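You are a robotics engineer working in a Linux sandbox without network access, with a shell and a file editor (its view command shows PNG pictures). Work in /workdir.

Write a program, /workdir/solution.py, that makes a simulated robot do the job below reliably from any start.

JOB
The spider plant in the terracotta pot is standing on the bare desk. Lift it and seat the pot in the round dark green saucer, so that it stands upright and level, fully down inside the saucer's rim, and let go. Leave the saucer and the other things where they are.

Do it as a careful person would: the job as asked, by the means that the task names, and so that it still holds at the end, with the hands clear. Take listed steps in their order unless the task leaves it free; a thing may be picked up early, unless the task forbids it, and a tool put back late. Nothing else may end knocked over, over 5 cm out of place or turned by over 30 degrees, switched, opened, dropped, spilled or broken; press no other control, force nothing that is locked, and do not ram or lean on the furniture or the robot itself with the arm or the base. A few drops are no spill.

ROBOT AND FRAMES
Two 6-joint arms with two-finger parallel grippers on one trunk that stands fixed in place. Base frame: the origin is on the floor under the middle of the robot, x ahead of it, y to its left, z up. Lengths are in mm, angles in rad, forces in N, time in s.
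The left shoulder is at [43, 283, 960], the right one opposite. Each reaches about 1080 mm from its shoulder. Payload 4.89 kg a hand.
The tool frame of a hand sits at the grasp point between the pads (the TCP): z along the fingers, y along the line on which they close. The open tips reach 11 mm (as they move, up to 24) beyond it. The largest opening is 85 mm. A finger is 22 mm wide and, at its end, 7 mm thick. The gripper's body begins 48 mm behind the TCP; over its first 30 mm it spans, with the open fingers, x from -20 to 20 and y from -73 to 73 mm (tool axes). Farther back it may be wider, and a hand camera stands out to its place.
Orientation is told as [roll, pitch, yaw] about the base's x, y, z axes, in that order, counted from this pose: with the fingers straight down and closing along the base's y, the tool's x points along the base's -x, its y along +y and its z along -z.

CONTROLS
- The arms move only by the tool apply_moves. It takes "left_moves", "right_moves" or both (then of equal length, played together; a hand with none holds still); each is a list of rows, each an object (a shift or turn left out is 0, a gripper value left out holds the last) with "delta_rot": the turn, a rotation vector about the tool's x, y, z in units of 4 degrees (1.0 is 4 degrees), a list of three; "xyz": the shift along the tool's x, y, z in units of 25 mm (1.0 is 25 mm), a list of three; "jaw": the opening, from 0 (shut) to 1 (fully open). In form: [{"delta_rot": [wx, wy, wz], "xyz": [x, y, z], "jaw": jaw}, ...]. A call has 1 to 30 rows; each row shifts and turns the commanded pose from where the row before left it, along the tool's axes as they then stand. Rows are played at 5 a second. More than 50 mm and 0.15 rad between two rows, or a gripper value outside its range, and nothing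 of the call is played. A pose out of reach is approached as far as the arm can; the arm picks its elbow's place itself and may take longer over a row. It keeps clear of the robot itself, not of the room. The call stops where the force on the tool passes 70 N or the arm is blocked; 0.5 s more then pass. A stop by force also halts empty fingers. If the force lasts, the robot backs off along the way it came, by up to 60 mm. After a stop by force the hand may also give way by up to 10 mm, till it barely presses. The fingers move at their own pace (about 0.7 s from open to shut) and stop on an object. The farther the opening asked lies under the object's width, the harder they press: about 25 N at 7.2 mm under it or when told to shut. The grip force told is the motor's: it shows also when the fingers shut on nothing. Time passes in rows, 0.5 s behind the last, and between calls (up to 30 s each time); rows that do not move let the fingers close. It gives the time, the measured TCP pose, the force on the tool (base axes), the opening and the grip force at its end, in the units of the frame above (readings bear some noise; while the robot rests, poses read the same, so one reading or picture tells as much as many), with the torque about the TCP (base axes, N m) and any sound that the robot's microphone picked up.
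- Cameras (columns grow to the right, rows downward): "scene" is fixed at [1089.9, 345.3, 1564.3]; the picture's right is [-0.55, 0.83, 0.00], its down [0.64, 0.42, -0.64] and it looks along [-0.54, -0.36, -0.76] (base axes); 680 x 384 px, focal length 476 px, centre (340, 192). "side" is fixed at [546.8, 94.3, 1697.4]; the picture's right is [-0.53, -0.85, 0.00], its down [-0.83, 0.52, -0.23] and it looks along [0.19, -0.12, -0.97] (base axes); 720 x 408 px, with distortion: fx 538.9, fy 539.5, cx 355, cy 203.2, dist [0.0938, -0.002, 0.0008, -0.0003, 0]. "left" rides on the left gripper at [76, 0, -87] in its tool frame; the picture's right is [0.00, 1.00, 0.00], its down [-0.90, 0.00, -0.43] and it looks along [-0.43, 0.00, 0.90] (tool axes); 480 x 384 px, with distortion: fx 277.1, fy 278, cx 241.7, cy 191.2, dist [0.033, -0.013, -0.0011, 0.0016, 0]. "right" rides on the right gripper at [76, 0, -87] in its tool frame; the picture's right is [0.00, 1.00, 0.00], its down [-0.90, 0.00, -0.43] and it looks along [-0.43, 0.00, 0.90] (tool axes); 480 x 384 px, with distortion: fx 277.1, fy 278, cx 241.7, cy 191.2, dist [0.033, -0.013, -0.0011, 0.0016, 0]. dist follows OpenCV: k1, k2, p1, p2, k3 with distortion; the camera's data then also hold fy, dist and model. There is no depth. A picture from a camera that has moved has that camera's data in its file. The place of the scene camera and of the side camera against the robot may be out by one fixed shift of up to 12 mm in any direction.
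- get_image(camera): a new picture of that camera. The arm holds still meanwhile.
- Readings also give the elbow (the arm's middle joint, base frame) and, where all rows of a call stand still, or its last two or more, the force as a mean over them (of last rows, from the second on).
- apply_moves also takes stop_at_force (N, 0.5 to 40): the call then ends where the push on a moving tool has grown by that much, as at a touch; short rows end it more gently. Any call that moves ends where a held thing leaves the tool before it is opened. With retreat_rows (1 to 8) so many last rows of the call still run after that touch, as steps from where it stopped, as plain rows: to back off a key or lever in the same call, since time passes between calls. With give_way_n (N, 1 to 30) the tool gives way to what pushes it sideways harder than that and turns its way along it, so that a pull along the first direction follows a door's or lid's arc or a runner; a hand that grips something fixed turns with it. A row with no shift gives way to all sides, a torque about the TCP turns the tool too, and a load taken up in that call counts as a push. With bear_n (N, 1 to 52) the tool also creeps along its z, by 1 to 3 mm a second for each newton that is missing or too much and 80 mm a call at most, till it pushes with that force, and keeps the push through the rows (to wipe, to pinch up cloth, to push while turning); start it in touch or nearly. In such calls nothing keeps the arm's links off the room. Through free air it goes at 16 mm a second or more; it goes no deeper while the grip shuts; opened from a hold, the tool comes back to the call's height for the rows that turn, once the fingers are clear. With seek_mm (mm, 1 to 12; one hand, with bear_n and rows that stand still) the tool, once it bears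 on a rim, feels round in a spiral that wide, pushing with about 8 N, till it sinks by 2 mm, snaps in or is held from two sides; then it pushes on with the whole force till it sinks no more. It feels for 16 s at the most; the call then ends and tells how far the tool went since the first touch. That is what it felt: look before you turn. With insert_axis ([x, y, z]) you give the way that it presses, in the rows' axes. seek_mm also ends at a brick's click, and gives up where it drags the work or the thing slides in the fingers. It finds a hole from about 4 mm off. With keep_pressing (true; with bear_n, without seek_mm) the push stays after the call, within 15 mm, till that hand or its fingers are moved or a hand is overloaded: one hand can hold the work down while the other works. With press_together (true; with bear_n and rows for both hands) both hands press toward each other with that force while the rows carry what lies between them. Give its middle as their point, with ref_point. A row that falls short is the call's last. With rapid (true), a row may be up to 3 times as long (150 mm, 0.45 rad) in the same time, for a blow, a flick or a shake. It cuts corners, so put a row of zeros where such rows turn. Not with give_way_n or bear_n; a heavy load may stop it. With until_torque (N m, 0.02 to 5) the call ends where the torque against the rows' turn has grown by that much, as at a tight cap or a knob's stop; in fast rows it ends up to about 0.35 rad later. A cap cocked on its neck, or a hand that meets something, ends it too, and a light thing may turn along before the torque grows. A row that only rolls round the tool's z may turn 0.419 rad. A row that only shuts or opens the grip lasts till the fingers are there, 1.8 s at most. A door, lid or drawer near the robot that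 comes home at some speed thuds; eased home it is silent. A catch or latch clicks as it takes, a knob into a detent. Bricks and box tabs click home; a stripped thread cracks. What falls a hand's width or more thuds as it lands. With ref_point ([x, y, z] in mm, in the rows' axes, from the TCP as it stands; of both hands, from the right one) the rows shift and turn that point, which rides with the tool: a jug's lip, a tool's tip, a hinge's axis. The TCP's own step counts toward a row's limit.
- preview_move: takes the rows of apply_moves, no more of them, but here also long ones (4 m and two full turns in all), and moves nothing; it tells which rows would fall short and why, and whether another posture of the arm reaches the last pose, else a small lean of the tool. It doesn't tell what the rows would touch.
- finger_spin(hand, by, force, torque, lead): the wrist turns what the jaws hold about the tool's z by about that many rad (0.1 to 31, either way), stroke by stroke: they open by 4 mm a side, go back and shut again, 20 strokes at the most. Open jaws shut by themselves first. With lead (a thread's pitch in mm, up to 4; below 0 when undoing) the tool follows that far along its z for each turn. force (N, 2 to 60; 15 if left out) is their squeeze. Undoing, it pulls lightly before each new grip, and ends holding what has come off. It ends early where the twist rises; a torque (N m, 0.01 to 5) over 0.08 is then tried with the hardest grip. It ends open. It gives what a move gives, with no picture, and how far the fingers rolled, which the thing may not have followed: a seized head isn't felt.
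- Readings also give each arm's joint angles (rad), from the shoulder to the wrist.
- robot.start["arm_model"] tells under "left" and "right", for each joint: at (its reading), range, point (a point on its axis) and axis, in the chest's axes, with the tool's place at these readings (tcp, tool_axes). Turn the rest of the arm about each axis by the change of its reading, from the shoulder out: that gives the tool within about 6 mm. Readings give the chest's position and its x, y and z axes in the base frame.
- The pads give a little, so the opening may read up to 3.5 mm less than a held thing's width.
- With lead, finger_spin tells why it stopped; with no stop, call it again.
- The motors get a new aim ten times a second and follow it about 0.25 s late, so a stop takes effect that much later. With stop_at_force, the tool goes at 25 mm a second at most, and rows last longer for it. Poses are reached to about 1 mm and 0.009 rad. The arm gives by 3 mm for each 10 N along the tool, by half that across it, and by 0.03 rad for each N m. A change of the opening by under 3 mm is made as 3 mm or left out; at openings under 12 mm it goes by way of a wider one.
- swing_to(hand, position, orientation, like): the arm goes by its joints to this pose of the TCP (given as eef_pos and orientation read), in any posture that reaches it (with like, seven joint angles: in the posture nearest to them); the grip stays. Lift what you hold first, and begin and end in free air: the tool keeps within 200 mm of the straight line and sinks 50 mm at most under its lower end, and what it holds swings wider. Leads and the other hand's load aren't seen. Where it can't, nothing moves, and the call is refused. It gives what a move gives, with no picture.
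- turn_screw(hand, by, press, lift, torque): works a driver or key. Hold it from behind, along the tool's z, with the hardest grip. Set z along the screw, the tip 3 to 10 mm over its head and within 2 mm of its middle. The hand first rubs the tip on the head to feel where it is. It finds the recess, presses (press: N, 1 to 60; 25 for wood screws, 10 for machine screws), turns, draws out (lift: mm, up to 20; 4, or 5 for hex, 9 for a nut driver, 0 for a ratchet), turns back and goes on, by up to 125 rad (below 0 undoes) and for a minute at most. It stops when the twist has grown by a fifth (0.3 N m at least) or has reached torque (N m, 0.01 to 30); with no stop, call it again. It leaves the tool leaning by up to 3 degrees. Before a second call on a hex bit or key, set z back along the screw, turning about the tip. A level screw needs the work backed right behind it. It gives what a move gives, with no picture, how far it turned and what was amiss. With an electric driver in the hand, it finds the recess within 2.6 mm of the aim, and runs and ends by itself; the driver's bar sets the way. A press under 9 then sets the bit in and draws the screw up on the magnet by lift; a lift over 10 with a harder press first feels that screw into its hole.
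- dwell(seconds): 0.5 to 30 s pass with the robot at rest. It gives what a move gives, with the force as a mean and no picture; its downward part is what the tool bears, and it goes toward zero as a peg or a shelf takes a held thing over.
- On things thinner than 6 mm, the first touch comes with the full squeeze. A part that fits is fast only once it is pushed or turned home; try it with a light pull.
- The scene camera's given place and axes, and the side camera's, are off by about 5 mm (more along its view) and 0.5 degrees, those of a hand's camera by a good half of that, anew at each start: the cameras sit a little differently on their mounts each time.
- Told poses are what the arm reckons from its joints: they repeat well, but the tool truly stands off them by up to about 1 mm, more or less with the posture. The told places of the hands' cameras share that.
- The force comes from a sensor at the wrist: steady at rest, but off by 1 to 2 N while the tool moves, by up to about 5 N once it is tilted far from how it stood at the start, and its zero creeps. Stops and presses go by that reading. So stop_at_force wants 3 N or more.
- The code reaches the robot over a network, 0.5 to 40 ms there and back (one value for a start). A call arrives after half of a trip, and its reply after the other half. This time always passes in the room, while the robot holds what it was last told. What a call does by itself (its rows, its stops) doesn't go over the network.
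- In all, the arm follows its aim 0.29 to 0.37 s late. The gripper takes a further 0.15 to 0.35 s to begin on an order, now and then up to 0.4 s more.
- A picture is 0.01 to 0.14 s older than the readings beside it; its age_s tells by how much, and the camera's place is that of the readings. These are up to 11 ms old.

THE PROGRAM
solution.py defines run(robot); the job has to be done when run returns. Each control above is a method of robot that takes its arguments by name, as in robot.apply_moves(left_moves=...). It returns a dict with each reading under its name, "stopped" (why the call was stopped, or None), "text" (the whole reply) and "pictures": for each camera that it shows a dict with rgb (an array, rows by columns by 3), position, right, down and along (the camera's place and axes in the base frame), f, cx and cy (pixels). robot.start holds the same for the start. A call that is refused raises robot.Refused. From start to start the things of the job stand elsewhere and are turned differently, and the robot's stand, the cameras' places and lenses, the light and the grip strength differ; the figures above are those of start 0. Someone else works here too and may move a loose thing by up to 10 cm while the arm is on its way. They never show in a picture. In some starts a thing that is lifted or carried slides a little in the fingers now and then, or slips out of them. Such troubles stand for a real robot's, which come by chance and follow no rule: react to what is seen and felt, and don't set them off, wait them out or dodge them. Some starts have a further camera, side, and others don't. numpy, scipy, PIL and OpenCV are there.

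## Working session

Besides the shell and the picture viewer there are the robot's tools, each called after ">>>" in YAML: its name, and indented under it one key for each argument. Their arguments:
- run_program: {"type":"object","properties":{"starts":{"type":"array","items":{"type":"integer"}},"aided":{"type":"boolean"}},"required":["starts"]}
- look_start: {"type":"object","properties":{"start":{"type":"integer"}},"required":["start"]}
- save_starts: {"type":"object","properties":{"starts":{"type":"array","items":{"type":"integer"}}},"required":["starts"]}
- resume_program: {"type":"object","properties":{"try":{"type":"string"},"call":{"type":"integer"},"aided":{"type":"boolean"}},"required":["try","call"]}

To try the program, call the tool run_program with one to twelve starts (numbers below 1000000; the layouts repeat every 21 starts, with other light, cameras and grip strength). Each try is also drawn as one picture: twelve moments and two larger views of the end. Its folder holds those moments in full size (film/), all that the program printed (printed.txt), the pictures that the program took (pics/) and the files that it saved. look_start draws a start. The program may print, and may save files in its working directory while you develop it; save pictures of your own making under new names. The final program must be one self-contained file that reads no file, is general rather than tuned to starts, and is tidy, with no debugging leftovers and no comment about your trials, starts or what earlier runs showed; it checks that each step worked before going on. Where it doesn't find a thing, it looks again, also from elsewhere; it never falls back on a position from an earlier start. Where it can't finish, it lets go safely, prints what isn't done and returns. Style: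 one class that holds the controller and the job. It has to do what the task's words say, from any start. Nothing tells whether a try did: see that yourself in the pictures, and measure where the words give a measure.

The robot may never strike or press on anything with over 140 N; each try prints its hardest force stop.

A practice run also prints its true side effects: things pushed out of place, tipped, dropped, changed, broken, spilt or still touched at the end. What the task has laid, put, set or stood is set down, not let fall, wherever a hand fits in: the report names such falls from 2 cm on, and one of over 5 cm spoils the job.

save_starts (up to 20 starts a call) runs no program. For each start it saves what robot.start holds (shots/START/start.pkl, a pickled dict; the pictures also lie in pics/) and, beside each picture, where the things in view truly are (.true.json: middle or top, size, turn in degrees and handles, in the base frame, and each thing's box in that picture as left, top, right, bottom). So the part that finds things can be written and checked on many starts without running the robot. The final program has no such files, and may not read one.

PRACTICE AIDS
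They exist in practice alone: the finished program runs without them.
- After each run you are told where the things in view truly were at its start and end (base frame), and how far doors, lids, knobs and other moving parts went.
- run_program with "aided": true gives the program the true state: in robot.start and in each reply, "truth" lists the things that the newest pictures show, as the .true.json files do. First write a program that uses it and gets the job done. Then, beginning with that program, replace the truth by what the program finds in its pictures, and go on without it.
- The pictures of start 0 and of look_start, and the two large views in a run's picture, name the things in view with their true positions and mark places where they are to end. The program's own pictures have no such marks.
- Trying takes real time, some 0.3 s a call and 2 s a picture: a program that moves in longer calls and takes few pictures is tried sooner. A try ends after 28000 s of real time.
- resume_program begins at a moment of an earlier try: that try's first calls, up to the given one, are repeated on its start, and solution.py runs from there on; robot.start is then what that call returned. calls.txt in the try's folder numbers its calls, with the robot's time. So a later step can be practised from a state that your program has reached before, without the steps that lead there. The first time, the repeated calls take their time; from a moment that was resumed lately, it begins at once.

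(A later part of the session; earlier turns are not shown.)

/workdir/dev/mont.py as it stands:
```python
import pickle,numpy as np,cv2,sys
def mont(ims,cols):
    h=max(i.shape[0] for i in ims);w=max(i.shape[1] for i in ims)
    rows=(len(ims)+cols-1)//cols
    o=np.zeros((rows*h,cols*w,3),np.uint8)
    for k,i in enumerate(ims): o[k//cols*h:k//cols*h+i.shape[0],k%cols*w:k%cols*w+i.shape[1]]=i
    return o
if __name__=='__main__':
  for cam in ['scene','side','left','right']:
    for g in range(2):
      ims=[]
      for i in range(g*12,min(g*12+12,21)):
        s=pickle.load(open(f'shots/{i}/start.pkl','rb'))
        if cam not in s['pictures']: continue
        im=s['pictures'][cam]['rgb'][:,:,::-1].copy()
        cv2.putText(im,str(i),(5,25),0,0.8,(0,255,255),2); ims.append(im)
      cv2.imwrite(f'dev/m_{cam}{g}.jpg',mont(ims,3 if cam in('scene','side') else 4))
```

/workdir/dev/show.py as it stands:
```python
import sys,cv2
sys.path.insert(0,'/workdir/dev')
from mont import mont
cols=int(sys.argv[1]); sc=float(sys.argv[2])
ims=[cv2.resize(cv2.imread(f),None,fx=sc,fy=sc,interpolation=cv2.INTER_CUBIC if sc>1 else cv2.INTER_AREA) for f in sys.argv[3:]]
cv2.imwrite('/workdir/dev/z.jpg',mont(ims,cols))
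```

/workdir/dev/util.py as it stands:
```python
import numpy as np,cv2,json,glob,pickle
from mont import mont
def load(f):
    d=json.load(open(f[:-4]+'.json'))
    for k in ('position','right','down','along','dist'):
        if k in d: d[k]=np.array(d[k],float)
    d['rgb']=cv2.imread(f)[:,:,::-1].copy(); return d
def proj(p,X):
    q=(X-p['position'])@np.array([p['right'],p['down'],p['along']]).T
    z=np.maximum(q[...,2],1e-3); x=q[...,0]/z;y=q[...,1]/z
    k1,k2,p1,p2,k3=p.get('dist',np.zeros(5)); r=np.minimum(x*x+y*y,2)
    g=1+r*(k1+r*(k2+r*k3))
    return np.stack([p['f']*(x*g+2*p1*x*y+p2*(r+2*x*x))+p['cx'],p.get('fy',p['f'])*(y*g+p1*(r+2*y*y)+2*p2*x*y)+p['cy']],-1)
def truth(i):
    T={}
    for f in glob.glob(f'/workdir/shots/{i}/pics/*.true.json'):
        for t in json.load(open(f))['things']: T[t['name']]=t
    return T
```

View /workdir/dev/z.jpg

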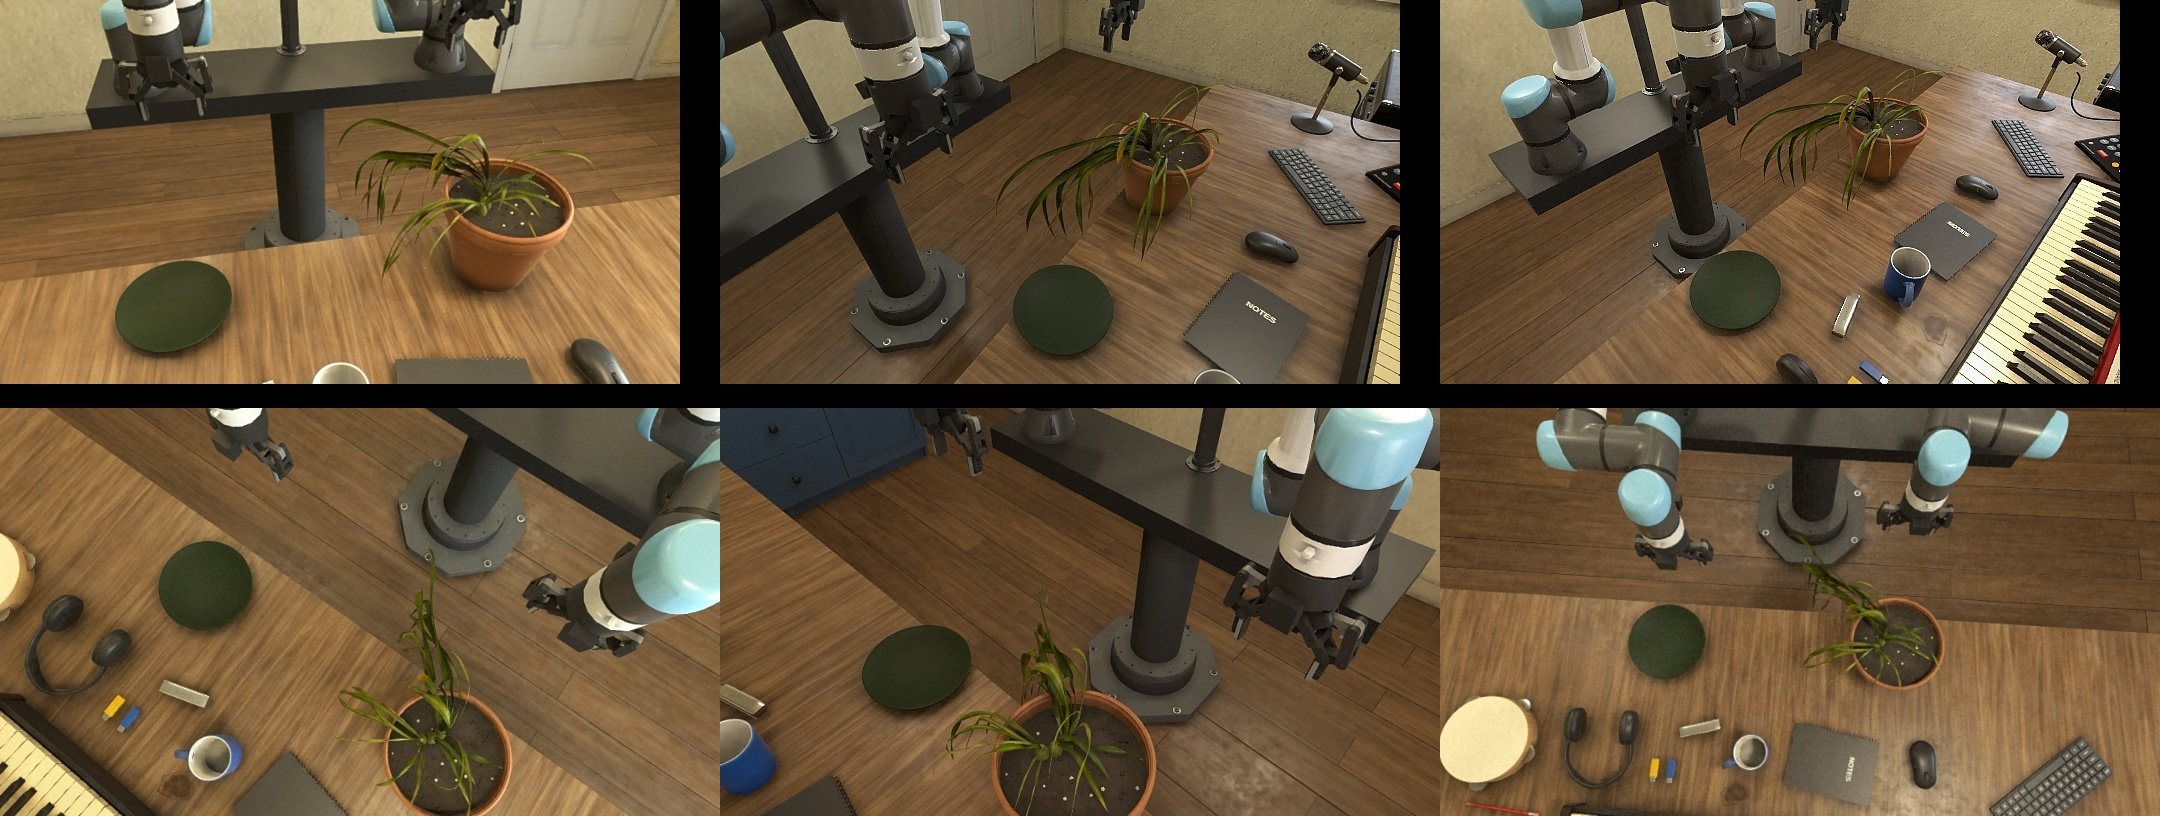

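```bash
cd /workdir; P=runs/008_start20/pics; python3 dev/show.py 4 1 $P/005_left.png $P/006_right.png $P/015_left.png $P/016_right.png $P/037_left.png $P/036_right.png $P/041_left.png $P/040_right.png $P/054_left.png $P/053_right.png; cd dev; python3 -c "
from util import *
for i in range(21):
    T=truth(i); T.update(truth(i+21)) if i+21<40 else 0
    c=np.array(T['spider plant']['centre'][:2]);s=np.array(T['saucer']['top'][:2])
    o=[]
    for n,t in T.items():
        if n in('spider plant','saucer') or 'desk' in n: continue
        p=np.array(t.get('centre',t.get('top'))[:2]); k=np.clip((p-c)@(s-c)/((s-c)@(s-c)),0,1)
        d=np.linalg.norm(c+k*(s-c)-p)
        if d<290: o.append('%s %d(%.1f) h%d'%(n[:8],d,k,t['foot_top_z'][1]-750 if 'foot_top_z' in t else -1))
    print(i,o)
"
```

```text
0 ['spider p 251(0.0) h-1', 'spider p 233(0.0) h-1', 'spider p 182(0.0) h-1', 'spider p 85(0.0) h-1', 'spider p 93(0.0) h-1', 'long dea 130(0.0) h185', 'spider p 196(0.0) h-1', 'spider p 216(0.0) h-1', 'spider p 203(0.0) h-1', 'spider p 143(0.3) h-1', 'spider p 131(0.3) h-1', 'thin dea 97(0.2) h182', 'spider p 126(0.4) h-1', 'spider p 121(0.0) h-1']
1 ['spider p 251(0.0) h-1', 'spider p 233(0.0) h-1', 'spider p 182(0.0) h-1', 'long dea 130(0.0) h185', 'spider p 196(0.0) h-1', 'spider p 216(0.0) h-1', 'spider p 203(0.0) h-1', 'spider p 93(0.0) h-1', 'spider p 85(0.0) h-1', 'spider p 121(0.0) h-1', 'withered 140(0.0) h-1', 'spider p 137(0.3) h-1', 'spider p 126(0.3) h-1', 'thin dea 93(0.2) h182']
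2 ['spider p 120(0.0) h-1', 'spider p 92(0.0) h-1', 'spider p 250(0.0) h-1', 'spider p 85(0.0) h-1', 'spider p 195(0.0) h-1', 'long dea 129(0.0) h185', 'spider p 215(0.0) h-1', 'spider p 202(0.0) h-1', 'spider p 182(0.0) h-1', 'spider p 233(0.0) h-1', 'spider p 7(0.0) h-1', 'spider p 38(0.0) h-1', 'spider p 11(0.0) h-1', 'spider p 34(0.0) h-1', 'withered 140(0.0) h-1', 'thin dea 100(0.2) h182', 'spider p 135(0.2) h-1', 'spider p 149(0.3) h-1']
3 ['spider p 251(0.0) h-1', 'spider p 85(0.0) h-1', 'spider p 92(0.0) h-1', 'spider p 121(0.0) h-1', 'spider p 182(0.0) h-1', 'long dea 130(0.0) h185', 'spider p 233(0.0) h-1', 'spider p 196(0.0) h-1', 'spider p 217(0.0) h-1', 'spider p 203(0.0) h-1', 'thin dea 106(0.1) h182', 'withered 141(0.0) h-1', 'spider p 5(0.0) h-1', 'spider p 145(0.1) h-1', 'spider p 38(0.2) h-1']
4 ['spider p 251(0.0) h-1', 'spider p 233(0.0) h-1', 'spider p 182(0.0) h-1', 'spider p 152(0.1) h-1', 'spider p 139(0.1) h-1', 'long dea 130(0.0) h185', 'spider p 137(0.1) h-1', 'spider p 85(0.0) h-1', 'spider p 196(0.0) h-1', 'spider p 216(0.0) h-1', 'spider p 93(0.0) h-1', 'spider p 203(0.0) h-1', 'thin dea 102(0.1) h182', 'withered 140(0.0) h-1', 'spider p 121(0.0) h-1']
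5 ['spider p 85(0.0) h-1', 'spider p 93(0.0) h-1', 'spider p 30(0.1) h-1', 'spider p 6(0.0) h-1', 'spider p 93(0.2) h-1', 'spider p 121(0.0) h-1', 'thin dea 102(0.1) h182', 'spider p 5(0.1) h-1', 'spider p 137(0.1) h-1', 'spider p 139(0.1) h-1', 'spider p 153(0.1) h-1', 'spider p 33(0.0) h-1', 'spider p 251(0.0) h-1', 'long dea 130(0.0) h185', 'spider p 12(0.0) h-1', 'spider p 39(0.0) h-1', 'spider p 26(0.0) h-1', 'spider p 5(0.1) h-1']
6 ['spider p 250(0.0) h-1', 'spider p 84(0.0) h-1', 'spider p 92(0.0) h-1', 'spider p 233(0.0) h-1', 'spider p 121(0.0) h-1', 'spider p 182(0.0) h-1', 'long dea 129(0.0) h185', 'spider p 196(0.0) h-1', 'spider p 215(0.0) h-1', 'spider p 202(0.0) h-1', 'withered 140(0.0) h-1', 'thin dea 90(0.1) h182', 'spider p 121(0.2) h-1', 'spider p 131(0.2) h-1', 'spider p 10(0.1) h-1', 'spider p 65(0.2) h-1', 'spider p 113(0.2) h-1']
7 ['spider p 121(0.0) h-1', 'spider p 76(0.1) h-1', 'spider p 88(0.1) h-1', 'spider p 248(0.1) h-1', 'long dea 126(0.1) h185', 'spider p 173(0.1) h-1', 'spider p 194(0.1) h-1', 'spider p 13(0.0) h-1', 'spider p 215(0.0) h-1', 'spider p 201(0.1) h-1', 'spider p 228(0.1) h-1', 'spider p 35(0.0) h-1', 'spider p 11(0.0) h-1', 'withered 126(0.1) h-1', 'thin dea 57(0.2) h182']
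8 ['spider p 251(0.0) h-1', 'spider p 85(0.0) h-1', 'spider p 93(0.0) h-1', 'spider p 182(0.0) h-1', 'spider p 233(0.0) h-1', 'long dea 130(0.0) h185', 'spider p 146(0.2) h-1', 'spider p 133(0.1) h-1', 'spider p 129(0.2) h-1', 'thin dea 98(0.1) h182', 'spider p 196(0.0) h-1', 'spider p 216(0.0) h-1', 'spider p 121(0.0) h-1', 'spider p 203(0.0) h-1', 'plant sa 0(1.0) h19', 'spider p 83(0.2) h-1', 'spider p 23(0.1) h-1']
9 ['spider p 251(0.0) h-1', 'spider p 233(0.0) h-1', 'spider p 182(0.0) h-1', 'spider p 120(0.0) h-1', 'spider p 216(0.0) h-1', 'spider p 196(0.0) h-1', 'spider p 92(0.0) h-1', 'long dea 129(0.0) h185', 'spider p 203(0.0) h-1', 'spider p 85(0.0) h-1', 'withered 141(0.0) h-1', 'thin dea 92(0.2) h182', 'spider p 124(0.2) h-1', 'spider p 135(0.3) h-1', 'spider p 9(0.0) h-1']
10 ['spider p 85(0.0) h-1', 'spider p 93(0.0) h-1', 'spider p 120(0.0) h-1', 'spider p 9(0.0) h-1', 'spider p 34(0.0) h-1', 'spider p 11(0.0) h-1', 'spider p 39(0.0) h-1', 'spider p 27(0.0) h-1', 'spider p 10(0.1) h-1', 'spider p 11(0.1) h-1', 'spider p 23(0.1) h-1', 'long dea 129(0.0) h185', 'thin dea 89(0.1) h182', 'spider p 182(0.0) h-1', 'spider p 250(0.0) h-1', 'spider p 216(0.0) h-1', 'spider p 233(0.0) h-1', 'spider p 203(0.0) h-1', 'spider p 196(0.0) h-1', 'plant sa 0(1.0) h19', 'spider p 64(0.2) h-1', 'spider p 111(0.2) h-1', 'spider p 130(0.2) h-1']
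11 ['spider p 250(0.1) h-1', 'spider p 231(0.1) h-1', 'spider p 215(0.0) h-1', 'spider p 120(0.0) h-1', 'spider p 202(0.0) h-1', 'spider p 195(0.1) h-1', 'spider p 176(0.1) h-1', 'long dea 127(0.1) h185', 'spider p 89(0.1) h-1', 'spider p 78(0.1) h-1', 'withered 129(0.2) h-1', 'thin dea 62(0.2) h182', 'spider p 81(0.3) h-1', 'spider p 11(0.0) h-1', 'spider p 13(0.0) h-1']
12 ['spider p 85(0.0) h-1', 'spider p 93(0.0) h-1', 'thin dea 105(0.1) h182', 'spider p 251(0.0) h-1', 'spider p 144(0.1) h-1', 'spider p 158(0.1) h-1', 'spider p 145(0.1) h-1', 'spider p 103(0.2) h-1', 'spider p 182(0.0) h-1', 'long dea 130(0.0) h185', 'spider p 121(0.0) h-1', 'spider p 37(0.1) h-1', 'withered 141(0.0) h-1', 'spider p 232(0.0) h-1', 'spider p 196(0.0) h-1', 'spider p 202(0.0) h-1']
13 ['spider p 109(0.1) h-1', 'spider p 196(0.3) h-1', 'spider p 59(0.1) h-1', 'spider p 46(0.1) h-1', 'spider p 170(0.2) h-1', 'spider p 150(0.2) h-1', 'spider p 15(0.0) h-1', 'spider p 157(0.2) h-1', 'long dea 90(0.2) h185', 'spider p 39(0.0) h-1', 'spider p 172(0.3) h-1', 'spider p 34(0.0) h-1', 'spider p 11(0.0) h-1', 'spider p 118(0.2) h-1']
14 ['spider p 121(0.0) h-1', 'spider p 85(0.0) h-1', 'spider p 93(0.0) h-1', 'spider p 251(0.0) h-1', 'long dea 130(0.0) h185', 'spider p 181(0.0) h-1', 'spider p 196(0.0) h-1', 'spider p 233(0.0) h-1', 'spider p 203(0.0) h-1', 'spider p 216(0.0) h-1', 'spider p 6(0.0) h-1', 'withered 140(0.0) h-1', 'thin dea 103(0.1) h182', 'spider p 12(0.0) h-1', 'spider p 139(0.1) h-1', 'spider p 152(0.1) h-1']
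15 ['plant sa 0(1.0) h19', 'spider p 251(0.0) h-1', 'spider p 80(0.0) h-1', 'spider p 90(0.0) h-1', 'spider p 232(0.0) h-1', 'spider p 178(0.1) h-1', 'long dea 129(0.0) h185', 'spider p 121(0.0) h-1', 'spider p 196(0.0) h-1', 'spider p 217(0.0) h-1', 'spider p 203(0.0) h-1', 'thin dea 66(0.1) h182', 'withered 132(0.1) h-1', 'spider p 94(0.2) h-1', 'spider p 86(0.2) h-1']
16 ['spider p 85(0.0) h-1', 'spider p 93(0.0) h-1', 'spider p 121(0.0) h-1', 'long dea 130(0.0) h185', 'spider p 9(0.0) h-1', 'spider p 251(0.0) h-1', 'spider p 182(0.0) h-1', 'spider p 12(0.0) h-1', 'spider p 15(0.2) h-1', 'spider p 35(0.0) h-1', 'thin dea 93(0.2) h182', 'spider p 196(0.0) h-1', 'spider p 39(0.0) h-1', 'withered 140(0.0) h-1', 'spider p 233(0.0) h-1', 'spider p 216(0.0) h-1', 'spider p 203(0.0) h-1', 'spider p 125(0.3) h-1']
17 ['spider p 251(0.0) h-1', 'spider p 233(0.0) h-1', 'spider p 182(0.0) h-1', 'spider p 216(0.0) h-1', 'spider p 196(0.0) h-1', 'spider p 203(0.0) h-1', 'long dea 130(0.0) h185', 'spider p 93(0.0) h-1', 'spider p 85(0.0) h-1', 'spider p 149(0.2) h-1', 'withered 140(0.0) h-1', 'spider p 121(0.0) h-1', 'spider p 136(0.2) h-1', 'thin dea 100(0.1) h182']
18 ['spider p 38(0.0) h-1', 'spider p 35(0.0) h-1', 'spider p 94(0.2) h-1', 'spider p 15(0.0) h-1', 'spider p 11(0.0) h-1', 'spider p 27(0.0) h-1', 'spider p 39(0.2) h-1', 'spider p 26(0.2) h-1', 'spider p 150(0.5) h-1', 'spider p 61(0.0) h-1', 'spider p 67(0.0) h-1', 'spider p 67(0.1) h-1', 'spider p 128(0.5) h-1', 'long dea 64(0.3) h185']
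19 ['spider p 103(0.1) h-1', 'spider p 50(0.1) h-1', 'spider p 37(0.1) h-1', 'spider p 176(0.3) h-1', 'spider p 15(0.0) h-1', 'spider p 39(0.0) h-1', 'spider p 35(0.0) h-1', 'spider p 11(0.0) h-1', 'spider p 134(0.3) h-1', 'long dea 78(0.2) h185', 'spider p 154(0.3) h-1', 'spider p 141(0.3) h-1', 'spider p 102(0.3) h-1', 'spider p 153(0.3) h-1']
20 ['spider p 85(0.0) h-1', 'spider p 93(0.0) h-1', 'spider p 121(0.0) h-1', 'spider p 4(0.0) h-1', 'spider p 31(0.0) h-1', 'spider p 39(0.1) h-1', 'spider p 12(0.0) h-1', 'spider p 13(0.1) h-1', 'spider p 251(0.0) h-1', 'long dea 130(0.0) h185', 'spider p 39(0.0) h-1', 'thin dea 107(0.0) h182', 'spider p 25(0.0) h-1', 'spider p 182(0.0) h-1']
```

View /workdir/dev/z.jpg

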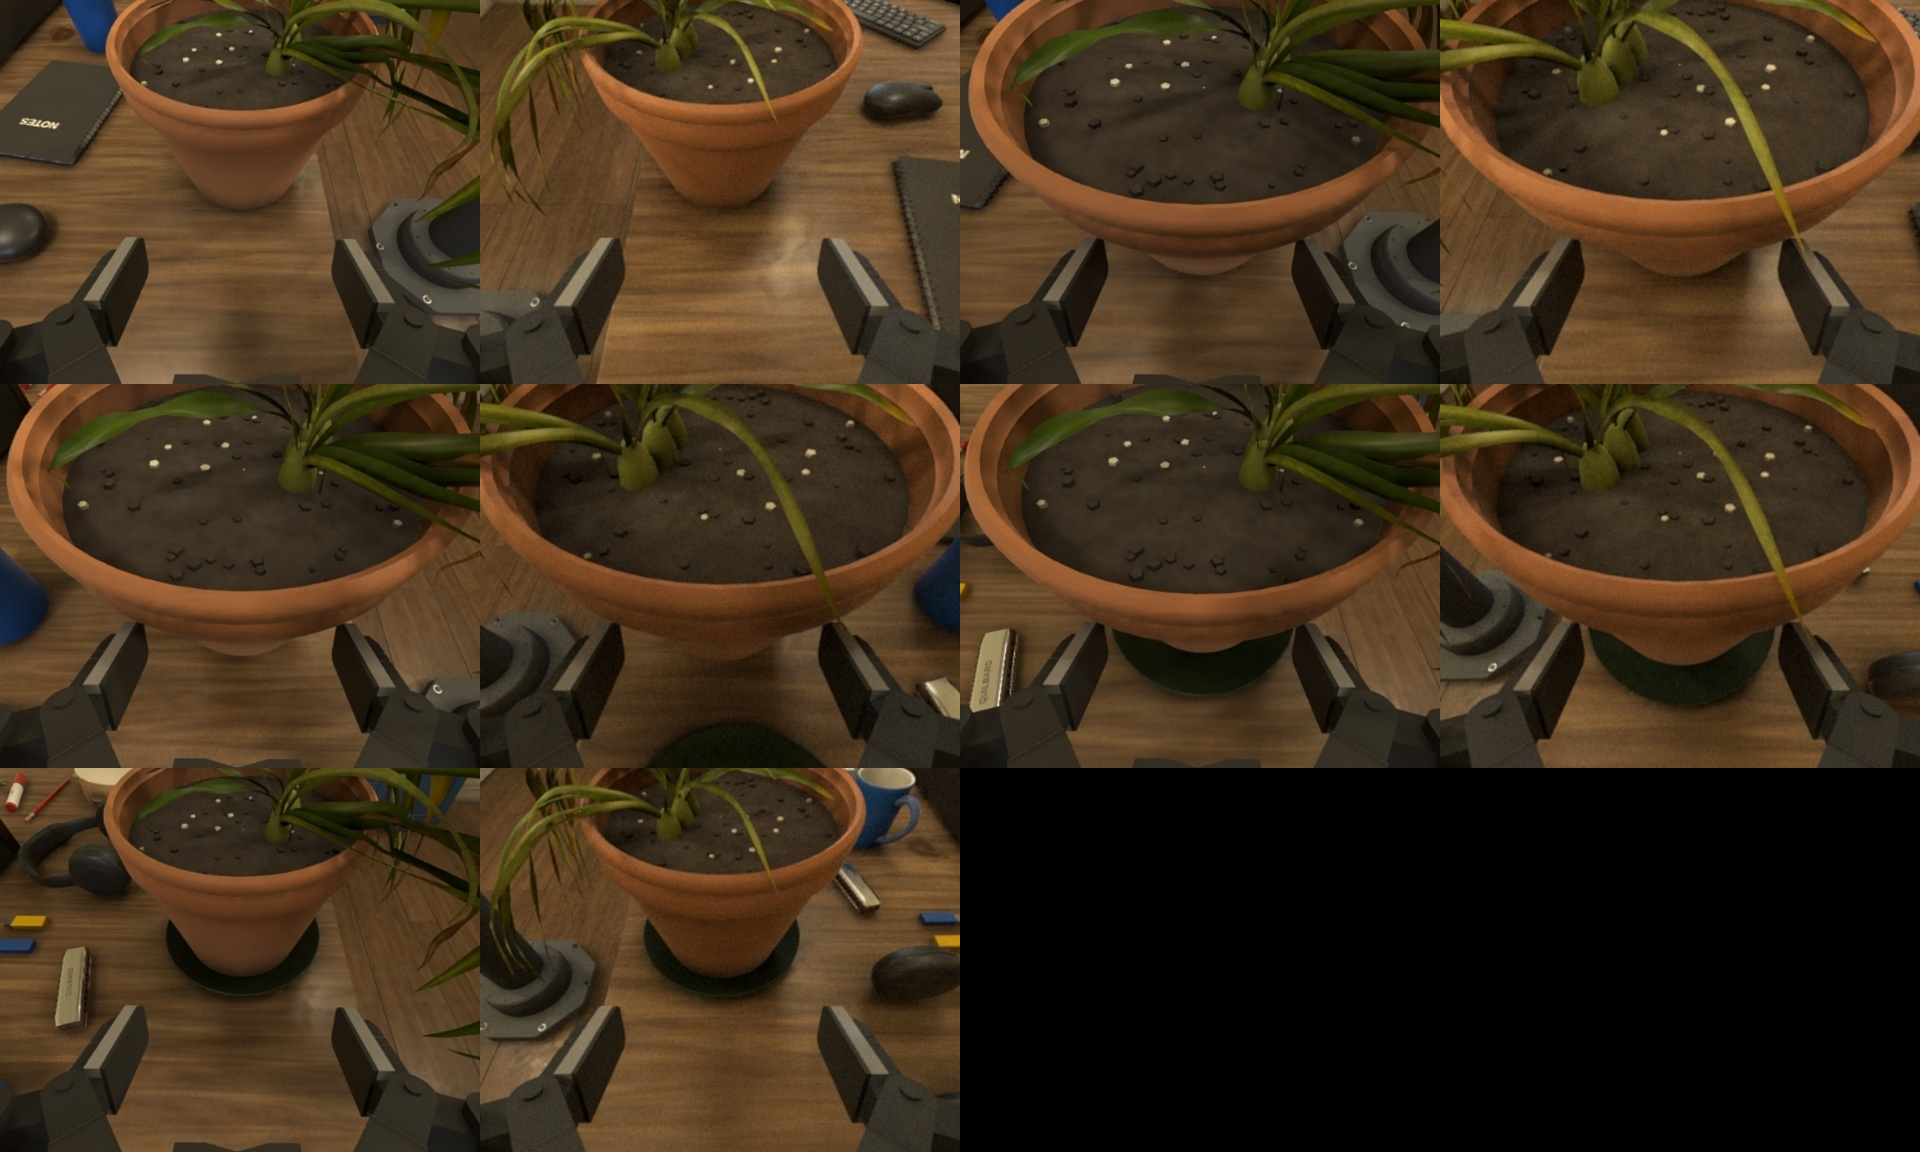

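```bash
cd /workdir/dev; cat > v1.py <<'E'
from util import *
from scipy.ndimage import map_coordinates as mc
def feat(rgb):
    L=np.log(cv2.GaussianBlur(rgb.astype(np.float32),(0,0),0.8)+8)
    return L[...,0]-L[...,1],L[...,1]-L[...,2],L[...,1]
A=np.radians(np.arange(0,360,5.));N=np.stack([np.cos(A),np.sin(A),0*A],1)
def samp(F,p,X):
    uv=proj(p,X); return mc(F,[uv[...,1],uv[...,0]],order=1,cval=np.nan)
if __name__=='__main__':
  import warnings;warnings.simplefilter('ignore')
  S={}
  for i in range(40):
    T=truth(i);c=np.array([*T['spider plant']['centre'][:2],750.]);s=np.array([*T['saucer']['top'][:2],769.])
    st=pickle.load(open(f'../shots/{i}/start.pkl','rb'))
    for n,p in st['pictures'].items():
        F=feat(p['rgb'])
        for k,X in (('saucer',s+N*60),('desk',s+N*125-[0,0,19]),('soil',c+N*45+[0,0,146]),('rim',c+N*100+[0,0,174])):
            v=[samp(f,p,X) for f in F]
            if np.isfinite(v[0]).mean()>.95: S.setdefault((k,n),[]).append([np.nanpercentile(v[0],80 if k=='rim' else 50)]+[np.nanmedian(x) for x in v[1:]])
  for k in sorted(S): print(k,len(S[k]),np.percentile(S[k],[0,50,100],axis=0).T.round(2).tolist())
  # radial profiles
  fs=[f for f in sorted(glob.glob('/workdir/runs/00[68]_start20/pics/*.png')) if '/000_' not in f and 'side' not in f and 'scene' not in f]
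  fs=[f for f in fs if '006_s' in f][:17]+[f for f in fs if '008_s' in f][:4]
  c=np.array([733,190,750.])
  for name,z,r0,sg,sl in (('in',174,93.5,1,0),('soil',146,92,-1,0),('out',172,106.5,-1,0),('foot',0,65,1,.4),('band',148,106,1,0)):
    rs=np.arange(-10,11,2.);P=[]
    for f in fs:
        p=load(f);F=feat(p['rgb'])[0]; d=p['position']-(c+N*r0+[0,0,z]); ok=sg*((d*N).sum(1)-sl*d[:,2])>10
        P.append(samp(F,p,c+N[ok,None]*(r0+rs)[:,None]+[0,0,z]))
    print(name,r0,np.nanmedian(np.concatenate(P),0).round(2))
E
python3 v1.py
```

```text
('desk', 'left') 3 [[0.27, 0.28, 0.31], [0.45, 0.46, 0.48], [4.41, 4.53, 4.65]]
('desk', 'right') 40 [[0.21, 0.28, 0.35], [0.37, 0.45, 0.52], [4.28, 4.58, 4.87]]
('desk', 'scene') 39 [[0.23, 0.27, 0.35], [0.34, 0.42, 0.51], [4.39, 4.53, 4.89]]
('desk', 'side') 40 [[0.21, 0.27, 0.32], [0.38, 0.42, 0.48], [4.33, 4.57, 4.74]]
('rim', 'left') 18 [[0.22, 0.44, 0.51], [0.24, 0.51, 0.62], [3.92, 4.28, 4.59]]
('rim', 'scene') 33 [[0.25, 0.39, 0.51], [0.26, 0.45, 0.63], [4.08, 4.33, 4.78]]
('rim', 'side') 38 [[0.29, 0.4, 0.53], [0.37, 0.46, 0.6], [3.94, 4.47, 4.62]]
('saucer', 'left') 4 [[-0.05, -0.02, 0.06], [0.19, 0.4, 0.46], [3.88, 4.13, 4.19]]
('saucer', 'right') 40 [[-0.16, -0.08, -0.02], [0.38, 0.47, 0.56], [3.72, 4.07, 4.36]]
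('saucer', 'scene') 40 [[-0.12, -0.07, 0.03], [0.34, 0.47, 0.54], [3.87, 4.05, 4.29]]
('saucer', 'side') 40 [[-0.13, -0.07, -0.01], [0.41, 0.46, 0.51], [3.73, 4.03, 4.22]]
('soil', 'left') 32 [[-0.02, 0.07, 0.16], [0.2, 0.61, 0.97], [3.74, 4.23, 4.49]]
('soil', 'scene') 40 [[0.04, 0.14, 0.22], [0.21, 0.32, 0.6], [4.01, 4.15, 4.46]]
('soil', 'side') 40 [[0.04, 0.1, 0.17], [0.3, 0.49, 0.63], [3.91, 4.2, 4.4]]
in 93.5 [0.17 0.17 0.17 0.17 0.18 0.19 0.22 0.29 0.36 0.4  0.42]
soil 92 [0.16 0.16 0.16 0.16 0.16 0.17 0.18 0.22 0.27 0.33 0.37]
out 106.5 [0.43 0.45 0.44 0.43 0.4  0.37 0.34 0.31 0.28 0.26 0.25]
foot 65 [0.43 0.42 0.41 0.4  0.38 0.37 0.36 0.34 0.33 0.34 0.33]
band 106 [0.43 0.44 0.44 0.43 0.42 0.4  0.36 0.33 0.32 0.32 0.31]
```

```bash
cd /workdir/dev; cat > v2.py <<'E'
from v1 import *
import warnings;warnings.simplefilter('ignore')
fs=[f for f in sorted(glob.glob('/workdir/runs/00[68]_start20/pics/*.png')) if '/000_' not in f and 'side' not in f and 'scene' not in f]
fs=[f for f in fs if '006_s' in f][:17]+[f for f in fs if '008_s' in f][:4]
D=[(load(f),np.array([733,190,750.])) for f in fs];S=[]
for i in range(40):
    T=truth(i);st=pickle.load(open(f'../shots/{i}/start.pkl','rb'))
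    D.append((st['pictures']['left'],np.array([*T['spider plant']['centre'][:2],750.])))
    S.append((st['pictures']['right'],np.array([*T['saucer']['top'][:2],750.])))
D=[(p,c,feat(p['rgb'])[0]) for p,c in D];S=[(p,c,feat(p['rgb'])[0]) for p,c in S]
for name,D_,zs,r0,sg,sl,e in (('in',D,(166,170,174,178),96,1,0,1),('soil',D,(140,146,152,158,164),96,-1,0,1),('out',D,(164,168,172,176),106,-1,0,-1),('foot',D,(0,6,12),66,1,.45,-1),('saucer',S,(11,15,19,23),96,1,-99,1)):
  for z in zs:
    o=[]
    for r in r0+np.arange(-10,11,1.):
        v=[]
        for p,c,F in D_:
            d=p['position']-(c+N*r+[0,0,z]); ok=sg*((d*N).sum(1)-sl*d[:,2])>10
            v.append(np.clip(e*(samp(F,p,c+N[ok]*(r+2)+[0,0,z])-samp(F,p,c+N[ok]*(r-2)+[0,0,z])),-.1,.4))
        o.append((round(float(np.nanmean(np.concatenate(v))),3),float(r)))
    print(name,z,max(o))
E
python3 v2.py; python3 - <<'E'
import sys;sys.path.insert(0,'/workdir/dev')
from v1 import *
ims=[]
for f in ['../runs/008_start20/pics/'+x+'.png' for x in('005_left','016_right','041_left','053_right')]+sorted(glob.glob('../runs/006_start20/pics/*_left.png'))[1:3]+['../shots/13/pics/000_scene.png','../shots/18/pics/000_side.png']:
    F=feat(load(f)['rgb'])[0]; ims.append(cv2.applyColorMap(np.clip((F+.2)/.8*255,0,255).astype(np.uint8),cv2.COLORMAP_JET)[:384,-480:])
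cv2.imwrite('z.jpg',mont(ims,4))
E
```

```text
in 166 (0.07, 95.0)
in 170 (0.076, 96.0)
in 174 (0.08, 98.0)
in 178 (0.07, 100.0)
soil 140 (0.056, 101.0)
soil 146 (0.071, 98.0)
soil 152 (0.067, 95.0)
soil 158 (0.052, 92.0)
soil 164 (0.039, 90.0)
out 164 (0.035, 113.0)
out 168 (0.045, 109.0)
out 172 (0.05, 108.0)
out 176 (0.052, 106.0)
foot 0 (0.032, 66.0)
foot 6 (0.032, 70.0)
foot 12 (0.031, 74.0)
saucer 11 (0.11, 98.0)
saucer 15 (0.126, 98.0)
saucer 19 (0.119, 97.0)
saucer 23 (0.093, 97.0)
```

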